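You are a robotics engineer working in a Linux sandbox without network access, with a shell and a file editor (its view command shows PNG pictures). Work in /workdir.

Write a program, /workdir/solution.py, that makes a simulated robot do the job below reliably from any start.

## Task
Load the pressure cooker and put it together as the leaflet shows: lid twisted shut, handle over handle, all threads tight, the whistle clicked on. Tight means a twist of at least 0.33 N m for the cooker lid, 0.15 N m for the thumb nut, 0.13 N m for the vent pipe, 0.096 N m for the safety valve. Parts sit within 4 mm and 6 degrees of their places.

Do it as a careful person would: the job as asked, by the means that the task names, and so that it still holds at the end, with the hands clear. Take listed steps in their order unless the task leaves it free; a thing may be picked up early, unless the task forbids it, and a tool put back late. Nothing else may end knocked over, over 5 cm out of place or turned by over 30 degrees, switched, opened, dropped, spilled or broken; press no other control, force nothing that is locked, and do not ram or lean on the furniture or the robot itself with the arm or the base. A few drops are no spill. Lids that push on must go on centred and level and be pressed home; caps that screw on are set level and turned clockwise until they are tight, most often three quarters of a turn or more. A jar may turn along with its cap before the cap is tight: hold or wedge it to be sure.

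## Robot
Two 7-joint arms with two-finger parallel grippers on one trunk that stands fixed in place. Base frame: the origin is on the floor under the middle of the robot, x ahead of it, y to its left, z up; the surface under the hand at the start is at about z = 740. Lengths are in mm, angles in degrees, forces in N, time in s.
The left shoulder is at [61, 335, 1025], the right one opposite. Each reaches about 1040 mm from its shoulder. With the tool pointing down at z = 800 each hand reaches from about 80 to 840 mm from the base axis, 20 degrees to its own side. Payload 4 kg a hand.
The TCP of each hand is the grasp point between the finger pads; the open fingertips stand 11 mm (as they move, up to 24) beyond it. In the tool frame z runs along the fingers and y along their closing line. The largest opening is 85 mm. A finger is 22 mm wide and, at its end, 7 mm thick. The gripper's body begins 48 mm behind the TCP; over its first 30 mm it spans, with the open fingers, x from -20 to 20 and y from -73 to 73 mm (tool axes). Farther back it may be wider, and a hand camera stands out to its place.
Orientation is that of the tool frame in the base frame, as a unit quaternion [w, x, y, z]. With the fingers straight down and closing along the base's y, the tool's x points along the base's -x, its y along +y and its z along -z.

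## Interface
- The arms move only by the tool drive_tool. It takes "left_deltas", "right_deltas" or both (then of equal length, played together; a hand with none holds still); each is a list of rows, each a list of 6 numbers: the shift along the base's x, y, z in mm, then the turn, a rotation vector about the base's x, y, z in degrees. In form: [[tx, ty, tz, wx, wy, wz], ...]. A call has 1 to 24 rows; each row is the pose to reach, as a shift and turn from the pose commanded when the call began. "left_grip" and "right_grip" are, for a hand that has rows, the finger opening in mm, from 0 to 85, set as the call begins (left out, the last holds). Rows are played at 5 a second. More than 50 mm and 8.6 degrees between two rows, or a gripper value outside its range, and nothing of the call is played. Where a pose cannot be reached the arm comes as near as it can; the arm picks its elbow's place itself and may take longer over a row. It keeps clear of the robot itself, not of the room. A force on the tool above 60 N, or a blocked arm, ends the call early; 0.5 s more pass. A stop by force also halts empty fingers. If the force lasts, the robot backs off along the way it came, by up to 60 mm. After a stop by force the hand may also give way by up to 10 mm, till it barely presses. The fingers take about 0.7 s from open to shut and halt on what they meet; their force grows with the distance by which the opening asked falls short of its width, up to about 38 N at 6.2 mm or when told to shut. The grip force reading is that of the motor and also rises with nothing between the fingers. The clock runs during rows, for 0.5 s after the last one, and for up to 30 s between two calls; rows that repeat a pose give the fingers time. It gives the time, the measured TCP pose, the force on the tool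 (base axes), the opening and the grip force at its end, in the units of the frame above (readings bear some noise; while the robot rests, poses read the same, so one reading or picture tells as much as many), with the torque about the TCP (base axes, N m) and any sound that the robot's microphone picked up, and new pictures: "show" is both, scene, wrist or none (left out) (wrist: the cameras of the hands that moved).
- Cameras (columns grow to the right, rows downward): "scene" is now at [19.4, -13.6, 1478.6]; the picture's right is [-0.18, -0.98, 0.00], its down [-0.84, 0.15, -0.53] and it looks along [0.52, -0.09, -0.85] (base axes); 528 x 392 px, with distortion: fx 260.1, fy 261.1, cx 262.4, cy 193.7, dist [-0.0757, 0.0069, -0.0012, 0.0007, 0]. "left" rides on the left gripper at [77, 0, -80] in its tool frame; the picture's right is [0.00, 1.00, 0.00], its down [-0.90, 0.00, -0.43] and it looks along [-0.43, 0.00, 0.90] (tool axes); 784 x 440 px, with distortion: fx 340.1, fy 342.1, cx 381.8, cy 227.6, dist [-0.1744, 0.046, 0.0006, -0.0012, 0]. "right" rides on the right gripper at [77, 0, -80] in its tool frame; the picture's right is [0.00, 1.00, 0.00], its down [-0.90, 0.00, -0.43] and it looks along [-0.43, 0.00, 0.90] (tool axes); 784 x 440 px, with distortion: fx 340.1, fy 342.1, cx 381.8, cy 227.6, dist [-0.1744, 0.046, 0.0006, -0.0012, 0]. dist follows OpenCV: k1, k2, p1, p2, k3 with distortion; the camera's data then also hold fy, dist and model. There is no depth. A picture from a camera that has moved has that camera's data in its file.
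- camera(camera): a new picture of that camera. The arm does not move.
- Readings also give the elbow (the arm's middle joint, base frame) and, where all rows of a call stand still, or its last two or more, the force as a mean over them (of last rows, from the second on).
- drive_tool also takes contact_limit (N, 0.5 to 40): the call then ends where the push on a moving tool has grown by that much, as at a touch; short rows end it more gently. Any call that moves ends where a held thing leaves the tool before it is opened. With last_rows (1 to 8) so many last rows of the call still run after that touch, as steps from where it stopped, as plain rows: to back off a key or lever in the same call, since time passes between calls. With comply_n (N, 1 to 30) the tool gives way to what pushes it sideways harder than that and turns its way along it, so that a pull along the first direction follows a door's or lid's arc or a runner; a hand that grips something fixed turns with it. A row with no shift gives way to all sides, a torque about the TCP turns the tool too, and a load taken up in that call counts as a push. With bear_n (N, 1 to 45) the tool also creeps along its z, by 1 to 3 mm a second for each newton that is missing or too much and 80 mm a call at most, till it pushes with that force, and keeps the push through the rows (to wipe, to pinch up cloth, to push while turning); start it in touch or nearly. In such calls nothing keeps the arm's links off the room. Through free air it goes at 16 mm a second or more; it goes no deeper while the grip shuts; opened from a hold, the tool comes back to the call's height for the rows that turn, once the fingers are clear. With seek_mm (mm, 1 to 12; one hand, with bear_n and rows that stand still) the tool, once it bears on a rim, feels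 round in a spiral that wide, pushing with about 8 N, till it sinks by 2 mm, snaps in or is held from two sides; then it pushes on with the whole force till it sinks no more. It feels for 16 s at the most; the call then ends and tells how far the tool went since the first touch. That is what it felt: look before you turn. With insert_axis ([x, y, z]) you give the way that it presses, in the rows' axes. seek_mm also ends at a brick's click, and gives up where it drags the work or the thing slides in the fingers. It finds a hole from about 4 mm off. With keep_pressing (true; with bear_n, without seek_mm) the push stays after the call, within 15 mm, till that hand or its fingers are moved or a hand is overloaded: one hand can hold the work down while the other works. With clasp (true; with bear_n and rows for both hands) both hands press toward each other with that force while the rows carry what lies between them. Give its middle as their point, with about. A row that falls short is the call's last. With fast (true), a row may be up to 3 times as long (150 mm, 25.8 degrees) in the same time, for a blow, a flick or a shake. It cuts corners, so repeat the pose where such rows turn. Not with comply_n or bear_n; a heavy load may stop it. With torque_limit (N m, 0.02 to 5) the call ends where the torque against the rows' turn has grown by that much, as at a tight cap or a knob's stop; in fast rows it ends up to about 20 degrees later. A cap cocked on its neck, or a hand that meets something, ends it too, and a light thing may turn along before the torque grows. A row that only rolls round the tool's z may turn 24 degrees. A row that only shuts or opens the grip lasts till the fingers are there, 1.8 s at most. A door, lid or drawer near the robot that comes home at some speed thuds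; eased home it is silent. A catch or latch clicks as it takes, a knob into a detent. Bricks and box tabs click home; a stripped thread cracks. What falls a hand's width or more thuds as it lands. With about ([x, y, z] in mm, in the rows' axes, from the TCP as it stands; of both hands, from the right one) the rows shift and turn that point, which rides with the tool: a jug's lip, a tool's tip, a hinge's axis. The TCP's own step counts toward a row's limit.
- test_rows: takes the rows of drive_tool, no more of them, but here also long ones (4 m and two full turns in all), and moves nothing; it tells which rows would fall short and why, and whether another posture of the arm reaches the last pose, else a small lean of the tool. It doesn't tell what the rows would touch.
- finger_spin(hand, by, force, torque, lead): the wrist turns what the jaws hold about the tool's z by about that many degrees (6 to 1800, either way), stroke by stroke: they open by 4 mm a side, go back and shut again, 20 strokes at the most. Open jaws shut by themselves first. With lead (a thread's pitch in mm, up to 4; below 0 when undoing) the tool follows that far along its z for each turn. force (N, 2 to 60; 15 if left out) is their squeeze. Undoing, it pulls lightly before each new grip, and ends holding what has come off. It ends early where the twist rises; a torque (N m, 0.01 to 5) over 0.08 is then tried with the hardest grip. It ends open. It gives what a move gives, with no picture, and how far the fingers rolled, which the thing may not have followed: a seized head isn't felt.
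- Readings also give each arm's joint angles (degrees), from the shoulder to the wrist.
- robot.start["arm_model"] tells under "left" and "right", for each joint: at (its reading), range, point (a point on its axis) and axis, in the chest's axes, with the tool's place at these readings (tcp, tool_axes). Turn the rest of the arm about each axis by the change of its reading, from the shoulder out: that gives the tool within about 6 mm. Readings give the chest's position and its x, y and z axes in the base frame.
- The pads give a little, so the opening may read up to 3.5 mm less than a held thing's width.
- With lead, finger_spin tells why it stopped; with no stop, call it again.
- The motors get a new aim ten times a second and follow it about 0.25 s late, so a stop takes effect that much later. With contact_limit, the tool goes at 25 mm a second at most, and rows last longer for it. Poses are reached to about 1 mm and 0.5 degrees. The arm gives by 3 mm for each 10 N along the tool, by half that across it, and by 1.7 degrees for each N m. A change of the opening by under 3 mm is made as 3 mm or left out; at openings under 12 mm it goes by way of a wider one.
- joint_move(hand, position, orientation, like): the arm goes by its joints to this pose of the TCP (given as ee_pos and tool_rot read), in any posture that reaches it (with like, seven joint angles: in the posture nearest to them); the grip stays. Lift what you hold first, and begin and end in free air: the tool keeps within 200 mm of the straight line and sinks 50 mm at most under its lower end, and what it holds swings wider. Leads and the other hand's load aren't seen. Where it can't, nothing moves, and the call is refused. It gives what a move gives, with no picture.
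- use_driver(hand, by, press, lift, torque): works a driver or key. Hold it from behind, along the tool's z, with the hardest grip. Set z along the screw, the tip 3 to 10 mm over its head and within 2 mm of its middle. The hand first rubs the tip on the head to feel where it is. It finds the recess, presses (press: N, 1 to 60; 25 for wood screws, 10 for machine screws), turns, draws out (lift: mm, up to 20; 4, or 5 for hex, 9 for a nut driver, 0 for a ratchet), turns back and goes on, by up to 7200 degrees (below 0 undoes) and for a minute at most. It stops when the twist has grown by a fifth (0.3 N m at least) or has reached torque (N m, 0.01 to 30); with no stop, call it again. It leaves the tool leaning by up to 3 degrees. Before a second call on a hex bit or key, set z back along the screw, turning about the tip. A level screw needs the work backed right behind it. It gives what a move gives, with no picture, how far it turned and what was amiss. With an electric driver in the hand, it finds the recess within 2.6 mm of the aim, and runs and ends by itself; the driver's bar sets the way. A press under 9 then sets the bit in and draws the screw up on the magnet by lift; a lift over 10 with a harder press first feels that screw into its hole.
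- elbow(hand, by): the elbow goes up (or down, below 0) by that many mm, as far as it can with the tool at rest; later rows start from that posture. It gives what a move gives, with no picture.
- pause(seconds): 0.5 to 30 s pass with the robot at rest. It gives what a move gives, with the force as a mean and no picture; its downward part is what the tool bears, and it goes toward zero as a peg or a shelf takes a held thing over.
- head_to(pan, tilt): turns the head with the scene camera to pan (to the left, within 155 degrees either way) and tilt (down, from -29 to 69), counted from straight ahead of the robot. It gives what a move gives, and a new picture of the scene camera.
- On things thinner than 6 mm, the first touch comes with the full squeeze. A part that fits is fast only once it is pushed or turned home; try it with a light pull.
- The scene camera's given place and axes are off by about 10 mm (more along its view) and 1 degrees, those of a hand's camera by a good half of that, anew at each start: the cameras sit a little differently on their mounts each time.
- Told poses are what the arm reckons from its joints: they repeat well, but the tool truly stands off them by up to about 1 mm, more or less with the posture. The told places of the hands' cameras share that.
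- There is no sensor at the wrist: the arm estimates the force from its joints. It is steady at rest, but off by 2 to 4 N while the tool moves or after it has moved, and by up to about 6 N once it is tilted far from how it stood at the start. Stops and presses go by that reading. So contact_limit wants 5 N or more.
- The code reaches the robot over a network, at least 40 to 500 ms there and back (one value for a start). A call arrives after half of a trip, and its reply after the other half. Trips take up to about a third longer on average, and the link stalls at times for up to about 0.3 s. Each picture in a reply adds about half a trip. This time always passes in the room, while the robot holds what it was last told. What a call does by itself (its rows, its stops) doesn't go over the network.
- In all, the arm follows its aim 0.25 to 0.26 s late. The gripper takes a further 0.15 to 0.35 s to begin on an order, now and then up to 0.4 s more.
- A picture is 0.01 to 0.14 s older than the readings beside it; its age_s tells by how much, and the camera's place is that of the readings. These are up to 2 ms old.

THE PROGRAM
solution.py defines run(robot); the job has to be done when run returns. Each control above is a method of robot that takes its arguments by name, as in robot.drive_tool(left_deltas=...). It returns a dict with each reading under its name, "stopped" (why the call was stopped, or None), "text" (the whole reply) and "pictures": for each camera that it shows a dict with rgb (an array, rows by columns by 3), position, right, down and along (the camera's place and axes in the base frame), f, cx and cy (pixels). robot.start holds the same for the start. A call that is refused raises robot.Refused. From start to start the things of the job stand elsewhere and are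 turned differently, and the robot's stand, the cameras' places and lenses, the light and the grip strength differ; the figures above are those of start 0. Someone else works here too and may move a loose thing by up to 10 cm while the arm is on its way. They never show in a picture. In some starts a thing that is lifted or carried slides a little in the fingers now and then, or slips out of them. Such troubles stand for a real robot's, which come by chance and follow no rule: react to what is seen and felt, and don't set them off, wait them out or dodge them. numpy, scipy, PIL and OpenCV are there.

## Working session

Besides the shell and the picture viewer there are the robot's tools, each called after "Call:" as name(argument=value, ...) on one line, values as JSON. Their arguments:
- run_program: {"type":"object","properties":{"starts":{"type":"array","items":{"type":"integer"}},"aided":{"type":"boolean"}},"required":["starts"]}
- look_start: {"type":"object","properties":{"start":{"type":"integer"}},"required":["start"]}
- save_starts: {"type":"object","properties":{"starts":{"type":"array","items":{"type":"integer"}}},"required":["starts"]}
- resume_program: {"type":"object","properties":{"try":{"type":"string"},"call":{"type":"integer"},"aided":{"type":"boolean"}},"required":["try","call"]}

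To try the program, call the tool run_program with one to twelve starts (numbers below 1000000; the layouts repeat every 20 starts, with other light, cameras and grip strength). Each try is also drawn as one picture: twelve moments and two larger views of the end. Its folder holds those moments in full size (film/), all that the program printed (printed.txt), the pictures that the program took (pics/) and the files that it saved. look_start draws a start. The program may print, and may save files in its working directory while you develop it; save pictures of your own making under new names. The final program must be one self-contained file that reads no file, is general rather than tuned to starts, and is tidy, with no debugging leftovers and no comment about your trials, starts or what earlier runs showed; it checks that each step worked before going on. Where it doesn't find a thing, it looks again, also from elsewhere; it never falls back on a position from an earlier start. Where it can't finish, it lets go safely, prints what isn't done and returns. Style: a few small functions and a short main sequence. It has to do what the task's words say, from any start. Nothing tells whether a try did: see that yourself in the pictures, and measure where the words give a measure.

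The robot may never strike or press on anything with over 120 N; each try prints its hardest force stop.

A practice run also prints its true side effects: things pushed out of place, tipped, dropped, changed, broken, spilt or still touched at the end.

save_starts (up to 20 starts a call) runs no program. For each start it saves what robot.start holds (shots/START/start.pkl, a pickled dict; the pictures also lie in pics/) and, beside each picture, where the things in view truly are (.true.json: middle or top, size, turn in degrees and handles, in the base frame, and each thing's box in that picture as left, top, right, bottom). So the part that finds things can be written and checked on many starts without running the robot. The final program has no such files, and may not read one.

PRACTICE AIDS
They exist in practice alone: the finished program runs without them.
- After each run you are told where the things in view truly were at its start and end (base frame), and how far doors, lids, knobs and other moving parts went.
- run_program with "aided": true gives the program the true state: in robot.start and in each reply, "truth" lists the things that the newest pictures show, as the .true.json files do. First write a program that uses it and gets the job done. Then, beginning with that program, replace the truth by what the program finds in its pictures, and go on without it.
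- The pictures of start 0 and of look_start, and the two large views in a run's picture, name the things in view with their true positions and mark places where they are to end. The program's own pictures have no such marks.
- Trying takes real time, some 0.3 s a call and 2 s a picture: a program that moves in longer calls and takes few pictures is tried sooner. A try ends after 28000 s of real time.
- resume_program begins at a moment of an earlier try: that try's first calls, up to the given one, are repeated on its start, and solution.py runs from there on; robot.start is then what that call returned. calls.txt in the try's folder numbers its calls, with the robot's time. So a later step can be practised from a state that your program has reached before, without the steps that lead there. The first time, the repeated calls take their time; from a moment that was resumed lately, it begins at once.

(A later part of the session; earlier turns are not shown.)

```bash
cd /workdir/dev; cat p7_job.py; cat d0.py d2.py b.sh mk.sh sub.py lg.sh
```

```text
# ---------------------------------------------------------------- the steps

def track(views, pot):
    T, met = refine(views, pot.shape, pot.pose, (5, 5, .02, .02, .02, 1), reaches=(10, 5, 3, 2))
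    if met < .4:
        raise Trouble('the pot is not where it was')
    pot.pose = T


def carry(arm, seat, facing=None):
    """The hand's pose that has the held part at seat; a round part is turned so that the hand has this yaw."""
    return (seat if facing is None else level(seat, facing=facing + yaw(arm.held))) @ inv(arm.held)


def align(arm, place, *shifts):
    """Looks at the pot from each shift of the hand's pose place(), fixing both it and the held part."""
    views = []
    for shift in shifts:
        goal = place()
        views.append(arm.look(arm.within_reach(pose(*level(goal)[:3, :3] @ shift) @ goal)))
        track(views, arm.pot)


def inspect(arm, part, seat):
    """Checks that the part sits at seat on the pot, and gives where it does."""
    pot, spread = arm.pot, (5, 5, 5, *part.shape.sway, 5) if 20 < part.shape.size < 88 else FLAT
    for aside in (0, -.6, .6):
        view = close_look(arm, pot, aside)
        track([view], pot)
        T, met = refine([view], part.shape, view.search(part.shape, pot.pose @ seat, 6)[0], spread)
        found = inv(pot.pose) @ T
        if met > .4 and norm((found - seat)[:3, 3]) < 4 and norm(lean(found)) < 6:
            return found
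    part.pose = T if met > .4 else None
    raise Trouble(f'the {part.name} does not sit right')


def load(arm, pan, height, tilt, creep):
    """Lowers a pan into the pot, leaning the hand so that its body clears the wall; let go, the pan creeps a little."""
    def seat():
        return level(pot.pose @ pot.stack, TABLE + height, facing) @ pose(y=-creep)

    def leaning(angle):
        return seat() @ pose(0, 51) @ pose(rx=-angle) @ pose(0, -51)

    pot, facing = arm.pot, arm.easy_yaw(arm.pot.pose)
    align(arm, lambda: carry(arm, level(seat(), 880), facing), (40, 30, 30), (0, 0, 0))
    hand = inv(arm.held @ pose(rz=-yaw(arm.held)))
    arm.go(level(seat(), 900 - hand[2, 3]) @ hand, step=20, contact_limit=8)
    arm.go(pose(z=8) @ leaning(tilt) @ hand, step=10, swing=3, contact_limit=8)
    arm.settle(pose(z=8) @ leaning(tilt) @ hand)
    arm.lower(11, force=5)
    arm.part = None
    arm.move(pose(*3 * (tilt > 5) * seat()[:3, 1]) @ arm.aim, rest=2, grip=13)
    if pan.shape is DAL:
        for k in (.33, .67, 1):
            rim = apply(leaning(tilt * (1 - k)), [0, -55.5, 42])
            arm.move(pose(*rim, rz=facing) @ pose(rx=-tilt - k * 12) @ pose(0, 6, 16), step=4, swing=2, contact_limit=8)
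    arm.move(arm.aim @ pose(z=30), step=15)
    arm.move(level(seat(), 960), step=30)
    pot.stack = pose(*inspect(arm, pan, pose(z=height))[:2, 3] / 2)


def lay(arm, part, height):
    """Lays the cover or the gasket down level."""
    def place(z=880):
        return carry(arm, level(pot.pose @ offset, z), facing)

    pot, facing = arm.pot, arm.easy_yaw(arm.pot.pose)
    offset = pot.stack if part.shape is COVER else np.eye(4)
    align(arm, place, (35, 30 + arm.held[1, 3] / 2, 35))
    arm.look(place())
    arm.settle(place(TABLE + height + 10))
    arm.lower(14, force=5)
    arm.grip(part.width + 10)
    arm.rise(80)
    if part.shape is GASKET:
        pot.shape = SEALED_POT
    inspect(arm, part, pose(z=height))


def set_lid(arm, lid):
    """Sets the lid on, turned back from the pot's handle so that its lugs pass the flange."""
    pot, seat = arm.pot, pose(z=.8, rz=46) @ LID_SEAT
    view = arm.look(pose(z=25) @ carry(arm, pot.pose @ seat))
    T, met = refine([view], HANDLE_END, pot.pose, (5, 5, .02, .02, .02, .02))
    log('  handle check', (T - pot.pose)[:3, 3], met)
    if met < .4 or apart(T, pot.pose) > 4:
        raise Trouble('the pot is not where it was')
    arm.settle(pose(z=17) @ carry(arm, pot.pose @ seat))
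    arm.lower(22, step=2.5)
    if (arm.pose @ arm.held - pot.pose @ seat)[2, 3] > 3:
        raise Trouble('the lid does not go down')
    arm.grip(lid.opening)
    arm.rise(50)
    pot.pose, pot.shape = pot.pose @ pose(rz=46), SHUT_POT


def pot_heading(arm):
    """Finds the lid, and gives the heading of the pot's own handle under it."""
    view = locate(arm, arm.pot)
    T = max((arm.pot.pose @ pose(rz=-a) for a in range(-10, 56)), key=lambda T: view.match(HANDLE_END, T, np.zeros((1, 3)), 1.5))
    return yaw(refine([view], HANDLE_END, T, (.02, .02, .02, .02, .02, 3))[0])


def turn_lid(arm, angle):
    """Turns the lid clockwise by its bracket, bearing down on it."""
    pot = arm.pot
    grip = LID_SEAT @ pose(79, 0, 44 if pot.shape is SHUT_POT else 56, rz=180)
    arm.travel(pose(z=40) @ pot.pose @ grip, grip=42)
    arm.go(pot.pose @ grip, step=5, contact_limit=8)
    arm.grip(0)
    arm.drive([pot.pose @ pose(rz=-a) @ grip for a in np.r_[0, 0, np.linspace(0, angle, 16)]], bear_n=22)
    pot.pose = level(arm.pose @ inv(grip), TABLE)
    log('  torque', arm.torque[2] + np.cross((arm.pose - pot.pose)[:3, 3], arm.force)[2] / 1000)
    arm.grip(42)
    arm.rise(60)


def shut_lid(arm):
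    """Twists until the pot turns along; pressed onto the table, it takes well over the lid's tight twist to do so."""
    after = pot_heading(arm)
    for _ in range(4):
        before = after
        turn_lid(arm, max(0, wrap(yaw(arm.pot.pose) - before)) + 6)
        after = pot_heading(arm)
        log('shut', before, after, yaw(arm.pot.pose), [(t['name'], t['yaw']) for t in arm.robot.truth if 'cooker' in t['name']])
        if wrap(before - after) > 2.5 and abs(wrap(yaw(arm.pot.pose) - after)) < 6:
            return
    raise Trouble('the lid is not shut tight')


def slip_on(arm, seat, stud, entered):
    """Lowers the held part over a stud of this height, feeling for it; entered is the most that may then be left."""
    def place():
        return carry(arm, pot.pose @ seat, None if arm.part.shape is HANDLE else yaw(pot.pose) + side_on(arm, pot.pose))

    pot = arm.pot
    if arm.part.shape is HANDLE:
        align(arm, place, (apply(inv(place()) @ pot.pose, [70, 0, 0])[0] + 35, 55, 70))
        arm.look(pose(z=stud + 6) @ place())
    else:
        align(arm, place, (0, 0, stud + 30), (0, 0, stud + 4))
    for miss in ((0, 0), (.8, 0), (-.8, 0), (0, .7), (0, -.7), (1.6, 0), (-1.6, 0)):
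        arm.settle(pose(z=stud + 3) @ place() @ pose(*miss))
        arm.lower(stud + 6, step=1.5)
        gap = (arm.pose - place())[2, 3]
        log('  slip', miss, 'gap %.1f' % gap, arm.force, (inv(place()) @ arm.pose)[:3, 3])
        if gap < entered:
            return
        arm.rise(3)
    raise Trouble(f'the {arm.part.name} does not go onto its stud')


def mount_handle(arm, handle):
    slip_on(arm, HANDLE_SEAT, 22, 5)
    arm.grip(42)
    arm.rise(50)
    arm.pot.shape = HANDLED_POT
    inspect(arm, handle, HANDLE_SEAT)


def drop_washer(arm, washer, seat):
    slip_on(arm, seat, 12.5, 4)
    arm.grip(33)
    arm.rise(40)
    inspect(arm, washer, seat)


def screw(arm, part, seat, torque):
    def spin(**how):
        reply = arm.read(arm.robot.finger_spin(hand=arm.name, lead=1.25, **how))
        log('  spin', list(how.values()), reply['fingers rolled'], (reply['stopped'] or '')[-30:], fmt(arm.pose), arm.joints[[2, 6]])
        return reply['stopped'] or ''

    slip_on(arm, seat, 10, 8.8)
    arm.part = None
    for _ in range(4):
        why = spin(by=1800, force=10, torque=.06)
        if why:
            break
    tight = 'torque' in why and any('torque' in spin(by=12, force=60, torque=torque) for _ in range(6))
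    arm.grip(38)
    arm.park()
    inspect(arm, part, seat)
    log('  after', [(t['name'], t['yaw']) for t in arm.robot.truth if 'cooker' in t['name']])
    if not tight:
        raise Trouble(f'the {part.name} is not tight')


def click_on(arm, whistle):
    seat = LID_SEAT @ pose(z=57.3)
    arm.heard = ''
    slip_on(arm, seat, 18, 12)
    for _ in range(8):
        if 'snap' not in arm.heard and arm.force[2] < 17:
            arm.move(pose(z=-2) @ arm.aim)
            log('  push', fmt(arm.pose), arm.force)
    arm.grip(38)
    arm.rise(40)
    if 'snap' not in arm.heard:
        arm.grip(0)
        arm.lower(40)
        for _ in range(10):
            if 'snap' not in arm.heard and arm.force[2] < 48:
                arm.move(pose(z=-2) @ arm.aim)
                log('  press', fmt(arm.pose), arm.force)
        arm.rise(40)
    inspect(arm, whistle, seat)
    if 'snap' not in arm.heard:
        raise Trouble('the whistle has not clicked')


def fit(arm, part, step, *details):
    """Picks the part and does its step, trying anew after trouble."""
    for attempt in range(4):
        try:
            if attempt or step is set_lid:
                locate(arm, arm.pot)
            pick(arm, part)
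            arm.rise(40)
            step(arm, part, *details)
            arm.things.remove(part)
            return
        except Trouble as trouble:
            print(trouble)
            arm.rise(40)
            if arm.part:
                put_back(arm)
    raise Trouble(f'the {part.name} is not in place')


CALIBRATION = (-100, 320, 0, 0), (-90, 210, .35, -15), (-30, 200, -.3, 10), (30, 300, 0, -20), (90, 210, .3, 0), (100, 320, -.4, 10)


def get_bearings(arm):
    """Finds the pot with the head's camera and calibrates the hand's camera on it."""
    for tilt in (55, 48, 62):
        view = View(arm.robot.head_to(pan=0, tilt=tilt)['pictures']['scene'], np.eye(4))
        T = view.search(POT, pose(500, 0, TABLE), 300)[0]
        top = T @ pose(z=125)
        views = [arm.look(arm.vantage(top, distance, arm.easy_yaw(top) + arm.side * turn, aside, pitch), grip=85)
                 for turn, distance, aside, pitch in CALIBRATION]
        mount, T, met = calibrate(views, POT, T)
        if met > .65:
            arm.mount, arm.pot.pose = mount, level(T, TABLE)
            return
        arm.park()
    raise Trouble('the pot is not to be seen')


def bring_near(left, right):
    """Drags the empty pot by its rim until each hand can reach its places over the lid."""
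    pot = left.pot
    for _ in range(4):
        goal = pot.pose
        for arm, place in 2 * ((left, pose(116, -12, 225)), (right, pose(z=255))):
            goal = arm.within_reach(goal @ place) @ inv(place)
        if apart(goal, pot.pose) < 8:
            return
        way = heading((inv(pot.pose) @ goal)[:3, 3])
        pot.grips = [pose(rz=way) @ pose(81, 0, 141.5, rz=a) for a in (-90, 90)]
        try:
            pick(left, pot)
            left.move(pose(*(goal - pot.pose)[:2, 3]) @ left.aim, step=6)
            pot.pose = level(left.pose @ left.held, TABLE)
        except Trouble as trouble:
            print(trouble)
        left.grip(pot.opening)
        left.rise(50)
        locate(left, pot)
    raise Trouble('the pot is out of reach')


def run(robot):
    pot = Part('pot', POT, 30, 12, [], TABLE)
    pot.stack = np.eye(4)
    trivet = Part('trivet', TRIVET, 20, 3.6, around(90, -53.5, 30, 45))
    dal = Part('dal pan', DAL, 20, 4.3, around(15, -53.5, 54))
    rice = Part('rice pan', RICE, 20, 4.3, around(15, -53.5, 54))
    cover = Part('cover', COVER, 40, 21.6, around(15, 0, 36))
    gasket = Part('gasket', GASKET, 24, 8.8, around(90, -82.6, 24, 45), 752)
    lid = Part('lid', LID, 44, 29, [pose(z=52, rz=225)])
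    handle = Part('handle', HANDLE, 45, 28.1, [pose(12, 0, 25.5, rz=a) for a in (0, 180)], 752)
    nuts = [Part('thumb nut', NUT, 38, 24.8, around(15, 0, 26.3)) for _ in range(2)]
    washers = [Part('washer', WASHER, 38, 24.8, around(180, 0, 22, 90), 752) for _ in range(2)]
    valve = Part('safety valve', VALVE, 38, 20, around(60, 0, 26.3))
    vent = Part('vent pipe', VENT, 38, 20, around(60, 0, 26.3))
    whistle = Part('whistle', WHISTLE, 38, 26.8, around(15, 0, 31))
    lefts, rights = [cover, lid, *washers, *nuts, valve, handle], [dal, gasket, rice, trivet, whistle, vent]
    things = lefts + rights
    left, right = Arm(robot, 'left', pot, things), Arm(robot, 'right', pot, things)
    try:
        left.park()
        right.park()
        get_bearings(left)
        survey(left, lefts)
        bring_near(left, right)
        left.park()
        get_bearings(right)
        survey(right, rights)
        fit(right, trivet, load, 4, 21, 2.2)
        fit(right, dal, load, 16, 13, .5)
        fit(right, rice, load, 54, 2, .8)
        right.park()
        fit(left, cover, lay, 92)
        left.park()
        fit(right, gasket, lay, 125)
        right.park()
        fit(left, lid, set_lid)
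        shut_lid(left)
        fit(left, handle, mount_handle)
        fit(left, nuts[0], screw, LID_SEAT @ pose(54, 0, 43), .2)
        fit(left, nuts[1], screw, LID_SEAT @ pose(104, 0, 43), .2)
        fit(left, washers[0], drop_washer, LID_SEAT @ pose(0, 0, 39))
        fit(left, washers[1], drop_washer, LID_SEAT @ pose(*BOSS, 28.5))
        fit(left, valve, screw, LID_SEAT @ pose(*BOSS, 31.5), .14)
        left.park()
        fit(right, vent, screw, LID_SEAT @ pose(0, 0, 42), .18)
        fit(right, whistle, click_on)
    except Trouble as trouble:
        print('Not done:', trouble)
    left.park()
    right.park()

import pickle
np.set_printoptions(precision=1, suppress=True, linewidth=200)
STD = ('clock', 'left_', 'right_', 'chest', 'head', 'left joints', 'right joints', 'taken', 'fingers rolled', 'strokes')
LOG = open('dev.txt', 'w')
def log(*a):
    print(*a, file=LOG, flush=True)
class Spy:
    def __init__(s, robot):
        s._r, s.start, s.Refused, s.n, s.truth, s.clock = robot, robot.start, robot.Refused, 0, [], 0
        s.log = open('log.txt', 'w')
    def __getattr__(s, name):
        def f(**kw):
            try: r = getattr(s._r, name)(**kw)
            except s.Refused as e:
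                log('  REFUSED', name, e); raise
            s.n += 1; s.clock = r.get('clock', s.clock)
            if r.get('pictures'): s.truth = r.get('truth') or []
            s.log.write(f'#{s.n} {name} { {k: (np.round(v[-1], 1).tolist(), len(v)) if "deltas" in k else v for k, v in kw.items()} }\n{r["text"]}\n'); s.log.flush()
            extra = [l for l in r['text'].split('\n') if l and not l.startswith(STD) and not ('changed by as much' in l and 'hand on' not in l)]
            if extra and not ("contact" in extra[0] or "push" in extra[0] or name == "finger_spin"): log(f'  #{s.n} {name}:', ' | '.join(extra).replace('the commanded pose now lies on the row\'s line, as far along as the tool got', '').replace('the commanded pose is now the measured one', '')[:200])
            return r
        return f
def tpose(t):
    n = t['name']; z = t['foot_top_z'][0]
    if t['tilt'] and n not in ('pressure cooker', 'cooker lid'): z = t['centre'][2] - t['size'][2] / 2 + .5
    return pose(*t['centre'][:2], z, rz=t['yaw'] + 90) @ pose({'pressure cooker': -53.5, 'cooker lid': -18, 'lid handle': -12}.get(n, 0))
def fmt(T):
    return '[%.1f %.1f %.1f] y%.1f t%.1f' % (*T[:3, 3], yaw(T), norm(lean(T)))
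def versus(robot, name, T, period=0):
    ts = [t for t in robot.truth if t['name'] == name]
    if not ts: return fmt(T)
    t = min(ts, key=lambda t: norm((tpose(t) - T)[:3, 3])); P = tpose(t)
    return fmt(T) + ' err %s' % (T - P)[:3, 3] + (' %.1f' % wrap(yaw(T) - yaw(P), period) if period else '') + (' tt%d' % t['tilt'] if t['tilt'] else '')
_look = Arm.look
def look(self, place=None, **options):
    before = self.held
    view = _look(self, place, **options)
    view.n = self.robot.n
    lens = {k: v for k, v in view.lens.items() if k != 'rgb'}
    part = self.part and self.part.name
    pickle.dump(dict(lens=lens, png=cv2.imencode('.png', view.lens['rgb'])[1], hand=self.pose, width=self.width, mount=self.mount, arm=self.name,
                     part=part, before=before, held=self.held, truth=self.robot.truth), open('v%04d.pkl' % view.n, 'wb'))
    if part: log(f'  #{view.n} held', fmt(self.held), '|', versus(self.robot, part, self.pose @ self.held, self.part.shape.period))
    return view
Arm.look = look

TN = {'pot': 'pressure cooker', 'trivet': 'ring trivet', 'cover': 'pan cover', 'lid': 'cooker lid', 'handle': 'lid handle', 'washer': 'fibre washer', 'whistle': 'whistle weight'}
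_versus = versus
def versus(robot, name, T, period=0): return _versus(robot, TN.get(name, name), T, period)
G = {}
def wrapf(name, after):
    f = globals()[name]
    def g(*a, **k):
        try: r = f(*a, **k)
        except Trouble as e:
            log(f'  !{name} #{G["r"].n}:', e); raise
        after(r, *a, **k); return r
    globals()[name] = g
def vs(part):
    if part.pose is None: return None
    if part.shape in (SHUT_POT, HANDLED_POT): return versus(G['r'], 'lid', part.pose @ LID_SEAT, 360)
    return versus(G['r'], part.name, part.pose, part.shape.period)
def mets(views, part): return ' '.join('%.2f' % v.met(part.shape, part.pose) for v in views)
wrapf('measure', lambda r, views, part: log('  measure', [v.n for v in views], vs(part), 'met', mets(views, part)))
wrapf('track', lambda r, views, base: log('  track', [v.n for v in views], vs(base), 'met', mets(views, base)))
wrapf('locate', lambda r, arm, part: part is arm.pot and log('  locate', r.n, vs(part), 'met', mets([r], part)))
wrapf('inspect', lambda r, arm, part, seat, *a: log('  inspect', fmt(inv(seat) @ r), '|', versus(G['r'], part.name, arm.pot.pose @ r, part.shape.period)))
wrapf('get_bearings', lambda r, arm: log('cal', arm.name, arm.mount[:3, 3], rotvec(arm.mount[:3, :3]).round(2).tolist(), vs(arm.pot)))
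wrapf('pick', lambda r, arm, part: log('  picked #%d' % G['r'].n, 'w', arm.width, 'held', fmt(arm.held), 'yaw %.0f j7 %.0f' % (yaw(arm.pose), arm.joints[6])))
_fit = fit
def fit(arm, part, *a):
    log(f'== {part.name} #{G["r"].n} t{G["r"].clock:.0f}'); _fit(arm, part, *a)
_spot = spot
def spot(arm, view, part, near, radius):
    T = _spot(arm, view, part, near, radius)
    if T is None or 20 < radius < 300: log('  spot', view.n, part.name, radius, None if T is None else versus(G['r'], part.name, T))
    return T
_lower = Arm.lower
def lower(self, *a, **k):
    r = _lower(self, *a, **k); log('  lower #%d' % G['r'].n, r, fmt(self.pose @ self.held), self.force); return r
Arm.lower = lower
_run = run
def run(robot):
    G['r'] = Spy(robot); _run(G['r']); log('clock', G['r'].clock)
#!/bin/bash
cd /workdir/dev; ./mk.sh p1_geo.py p2_shapes.py p3_vis.py p4_cal.py p5_arm.py p6_find.py p7_job.py d0.py d2.py "$@"; cd /tmp; python3 -c "exec(open('/workdir/solution.py').read())"; python3 -m pyflakes /workdir/solution.py 2>/dev/null | grep -v redefinition | head
#!/bin/bash
cat "$@" > /workdir/solution.py
def sub(f,a,b,n=1):
    s=open(f).read(); assert s.count(a)>=1,(f,a); open(f,'w').write(s.replace(a,b) if n==0 else s.replace(a,b,n))
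def between(f,a,b,new):
    s=open(f).read(); i=s.index(a); j=s.index(b,i) if b else len(s); open(f,'w').write(s[:i]+new+s[j:])
#!/bin/bash
# lg.sh run from to hand
python3 - "$@" <<'P'
import sys,re
run,a,b,h=sys.argv[1],int(sys.argv[2]),int(sys.argv[3]),sys.argv[4]
for blk in re.split(r'^(?=#\d+ )',open(f'/workdir/runs/{run}/log.txt').read(),flags=re.M)[1:]:
    n=int(blk.split()[0][1:])
    if a<=n<=b:
        L=blk.split('\n'); g=lambda k:next((l.split(': ',1)[1] for l in L if l.startswith(f'{h}_{k}')),'')
        ex=[l[:110] for l in L[1:] if l and not l.startswith(('clock','left','right','chest','head','taken'))]
        print(L[0].replace(h+'_','').replace("'",'').replace('drive_tool ','')[:130],'|',g('ee_pos'),'F',g('contact_force'),'T',g('torque'),'w',g('gripper_width'),*ex)
P
```

```bash
cd /workdir; ls runs | tail -12; grep -n -A28 "== handle" runs/026_start47/dev.txt | cut -c1-220 | head -70; cat dev/h.py
```

```text
023_start18
024_start18
025_start38
025_start40
025_start45
025_start47
025_start51
025_start54
026_start38
026_start40
026_start47
026_start51
66:== handle #202 t313
67-  measure [204, 206] [716.7 57.6 747.7] y173.0 t7.1 err [-0.2  0.1 -2.3] 0.0 tt7 met 1.00 0.97
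68-  picked #211 w 28.0 held [-8.8 -0.1 -26.4] y-0.0 t7.1 yaw 173 j7 -16
69-  #215 held [-8.5 -0.5 -26.5] y0.1 t7.9 | [585.2 -2.3 957.5] y-9.4 t0.6 err [ 0.1 -0.2 -0.5] -0.4
70-  track [215] [488.5 -53.5 856.7] y-9.9 t0.0 err [ 0.3 -0.4 -0.3] -0.9 met 0.74
71-  #216 drive_tool: left hand out of reach, approached as far as the arm can: row 4 (row 4: joint 4 at its end (1 is at the shoulder); short by 4.0 mm and 0.0 degrees)
72-  locate 224 [489.0 -53.8 856.7] y-9.4 t0.0 err [ 0.7 -0.6 -0.3] -0.4 met 0.74
73-  measure [226, 228] [716.5 57.2 747.7] y172.9 t7.1 err [-0.4 -0.3 -2.3] -0.1 tt7 met 0.99 0.98
74-  picked #233 w 28.0 held [-8.8 -0.1 -26.6] y-0.0 t7.1 yaw 173 j7 -16
75-  #237 held [-8.8 -0.3 -26.8] y-0.1 t7.8 | [584.3 -1.9 956.9] y-9.3 t0.8 err [ 0.2 -0.8 -1.1] -0.3 tt1
76-  track [237] [488.5 -53.5 856.7] y-9.9 t0.0 err [ 0.3 -0.3 -0.3] -0.9 met 0.77
77-  #238 drive_tool: left hand out of reach, approached as far as the arm can: row 5 (row 5: joint 4 at its end (1 is at the shoulder); short by 22.0 mm and 0.0 degrees)
78-  locate 246 [488.8 -53.6 856.7] y-9.5 t0.0 err [ 0.6 -0.4 -0.3] -0.5 met 0.77
79-  measure [248, 250] [716.5 56.3 748.0] y172.9 t6.9 err [-0.4 -0.3 -2. ] -0.1 tt7 met 0.99 0.96
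80-  picked #255 w 28.0 held [-8.8 -0.1 -27.0] y-0.0 t6.9 yaw 173 j7 -15
81-  #259 held [-8.8 -0.4 -27.2] y-0.1 t7.9 | [584.2 -1.8 957.7] y-9.4 t0.8 err [ 0.  -0.6 -1.3] -0.4 tt1
82-  track [259] [488.4 -53.6 856.7] y-9.9 t0.0 err [ 0.2 -0.4 -0.3] -0.9 met 0.78
83-  #260 drive_tool: left hand out of reach, approached as far as the arm can: row 5 (row 5: joint 4 at its end (1 is at the shoulder); short by 23.0 mm and 0.0 degrees)
84-  locate 268 [488.9 -53.5 856.7] y-9.5 t0.0 err [ 0.7 -0.4 -0.3] -0.5 met 0.75
85-  measure [270, 272] [716.5 55.6 748.1] y172.7 t6.9 err [-0.4  0.1 -1.9] -0.3 tt7 met 1.00 0.98
86-  picked #277 w 28.0 held [-8.8 -0.1 -27.7] y0.0 t6.9 yaw 173 j7 -14
87-  #281 held [-8.7 -0.4 -28.2] y-0.2 t7.7 | [583.9 -2.1 956.3] y-9.3 t1.0 err [-0.3  0.  -1.7] -0.3 tt1
88-  track [281] [488.6 -53.6 856.7] y-9.9 t0.0 err [ 0.4 -0.4 -0.3] -0.9 met 0.74
89-  #282 drive_tool: left hand out of reach, approached as far as the arm can: row 5 (row 5: joint 4 at its end (1 is at the shoulder); short by 23.0 mm and 0.0 degrees)
90-clock 480.1
import pickle,time,sys,os
for f in ('p1_geo','p2_shapes','p3_vis','p4_cal','p6_find'): exec(open(f'/workdir/dev/{f}.py').read())
np.set_printoptions(precision=1, suppress=True, linewidth=200)
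SH={'pressure cooker':POT,'ring trivet':TRIVET,'dal pan':DAL,'rice pan':RICE,'pan cover':COVER,'gasket':GASKET,'cooker lid':LID,'lid handle':HANDLE,'thumb nut':NUT,'fibre washer':WASHER,'safety valve':VALVE,'vent pipe':VENT,'whistle weight':WHISTLE}
def tpose(t):
    n=t['name']; a=t['yaw']+90; z=t['foot_top_z'][0]
    if n=='lid handle': z=t['centre'][2]-6
    return pose(*t['centre'][:2],z,rz=a)@pose({'pressure cooker':-53.5,'cooker lid':-18,'lid handle':-12}.get(n,0))
def oldmount(h,s):
    f=f'/workdir/dev/mount_{h}{s}.pkl'
    return pose(*pickle.load(open(f,'rb'))) if os.path.exists(f) else None
def load(f,mount):
    p,t=pickle.load(open('/workdir/runs/'+f+'.pkl','rb'))
    v=View(p,mount); P,R=p['tcp']; H=np.eye(4); H[:3,:3]=R@FLIP; H[:3,3]=P; v.hand=H; v.hide_fingers(H,p['width'])
    return v,t
def draw(v,items,sc=2,crop=None,mask=True):
    im=v.lens['rgb'][...,::-1].copy()
    if mask: im[(cv2.morphologyEx(v.free,cv2.MORPH_GRADIENT,np.ones((2,2),np.uint8))>0)]=(255,0,255)
    im=cv2.resize(im,None,fx=sc,fy=sc,interpolation=cv2.INTER_CUBIC)
    for sh,T in items:
        pts=v.trace(sh,T,2)[0]
        for p in (v.project(apply(T,pts))+.5)*sc-.5: cv2.circle(im,tuple(np.round(p*16).astype(int)),14,(0,255,0),-1,cv2.LINE_AA,4)
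    if crop is not None:
        c=(v.project(crop[0])*sc).astype(np.float32); im=cv2.getRectSubPix(im,crop[1],tuple(c))
    return im
def sheet(ims,cols,name='a'):
    while len(ims)%cols: ims.append(ims[0]*0)
    cv2.imwrite(f'/workdir/pics/{name}.png',np.vstack([np.hstack(ims[i:i+cols]) for i in range(0,len(ims),cols)]))
import glob
def vload(run,n,mount=None):
    d=pickle.load(open(glob.glob(f'/workdir/runs/{run}/v{n:04d}.pkl')[0],'rb'))
    lens=dict(d['lens'],rgb=cv2.imdecode(d['png'],1)); v=View(lens,d['mount'] if mount is None else mount); v.hide_fingers(d['hand'],d['width']); v.d=d; v.hand=d['hand']
    return v
def vnums(run): return sorted(int(f[-8:-4]) for f in glob.glob(f'/workdir/runs/{run}/v*.pkl'))
def vtruth(v,name): return [tpose(t) for t in v.d['truth'] if t['name']==name]
```

```bash
cd /workdir; grep -n -A16 "== handle" runs/024_start18/dev.txt | cut -c1-200 | head -30; echo; cut -c1-170 runs/026_start38/dev.txt | sed -n '/== thumb/,$p' | head -50
```

```text
== thumb nut #255 t406
  measure [257, 259] [475.5 387.5 744.0] y-0.0 t0.0 err [0.5 0.5 0. ] met 0.81 0.79
  picked #264 w 24.8 held [0.0 0.0 -26.5] y180.0 t0.0 yaw 180 j7 22
  #267 held [0.9 -1.0 -26.5] y179.6 t0.0 | [530.4 -8.7 939.8] y-82.7 t0.3 err [ 1.4  1.3 -0.2]
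  track [267] [475.8 -16.8 856.7] y7.8 t0.0 err [ 1.7 -0.6 -0.3] 0.8 met 0.73
  #269 held [0.8 -1.0 -26.5] y179.6 t0.0 | [529.2 -8.8 913.1] y-82.7 t0.2 err [1.2 1.2 0.1]
  track [267, 269] [475.8 -16.9 856.7] y7.8 t0.0 err [ 1.7 -0.7 -0.3] 0.8 met 0.72 0.73
  lower #273 True [529.5 -9.2 907.1] y-82.6 t0.2 [-1.1 -2.2  0.5]
  slip (0, 0) gap 7.4 [-1.1 -2.2  0.5] [ 0.3 -0.2  7.4]
  spin [1800, 10, 0.06] 850.0  [528.2 -10.3 930.4] y-32.3 t0.7 [-42.9 155.7]
  spin [1800, 10, 0.06] 730.0  [528.5 -10.6 927.1] y-42.3 t0.9 [-47.1 163.9]
  spin [1800, 10, 0.06] 380.0 t rose to the torque asked for [528.6 -10.2 925.2] y92.8 t0.9 [-16.7  43.4]
  spin [12, 60, 0.2] 12.0  [528.7 -10.2 925.2] y81.2 t0.8 [-19.5  53.8]
  spin [12, 60, 0.2] 12.0  [528.6 -10.2 925.2] y68.8 t0.9 [-22.5  64.7]
  spin [12, 60, 0.2] 12.0  [528.6 -10.2 925.2] y56.8 t0.8 [-25.3  75.3]
  spin [12, 60, 0.2] 12.0  [528.5 -10.3 925.2] y44.9 t0.9 [-28.1  85.8]
  spin [12, 60, 0.2] 12.0  [528.5 -10.2 925.2] y33.0 t0.9 [-30.9  96.4]
  spin [12, 60, 0.2] 12.0  [528.5 -10.2 925.2] y21.1 t0.9 [-33.7 107.1]
  track [287] [476.4 -17.3 856.7] y6.8 t0.0 err [ 2.3 -1.1 -0.3] -0.2 met 0.78
  inspect [0.3 1.0 -0.0] y-0.0 t0.0 | [530.2 -9.9 899.7] y6.8 t0.0 err [ 2.2  0.1 -1.3]
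  after [('pressure cooker', -84.0), ('cooker lid', -83.0), ('cooker pans tray', -91.0)]
  locate 290 [476.8 -17.4 856.7] y6.8 t0.0 err [ 2.6 -1.2 -0.3] -0.2 met 0.76
  spot 292 thumb nut 15 None
  spot 292 thumb nut 140 None
  spot 294 thumb nut 340 None
  spot 296 thumb nut 340 None
  spot 298 thumb nut 340 None
  spot 300 thumb nut 340 None
  !measure #306: the thumb nut is not where it was
  !pick #306: the thumb nut is not where it was
  locate 309 [476.6 -17.3 856.7] y6.8 t0.0 err [ 2.4 -1.1 -0.3] -0.2 met 0.77
  spot 311 thumb nut 15 None
  spot 311 thumb nut 140 None
  spot 313 thumb nut 340 None
  spot 315 thumb nut 340 None
  spot 317 thumb nut 340 None
  spot 319 thumb nut 340 None
  spot 321 thumb nut 340 None
  !locate #321: the thumb nut is not to be seen
  !pick #321: the thumb nut is not to be seen
  locate 324 [476.3 -17.3 856.7] y6.8 t0.0 err [ 2.2 -1.1 -0.3] -0.2 met 0.77
  spot 326 thumb nut 340 None
  spot 328 thumb nut 340 None
  spot 330 thumb nut 340 None
  spot 332 thumb nut 340 None
  spot 334 thumb nut 340 None
  !locate #334: the thumb nut is not to be seen
  !pick #334: the thumb nut is not to be seen
clock 742.8
```

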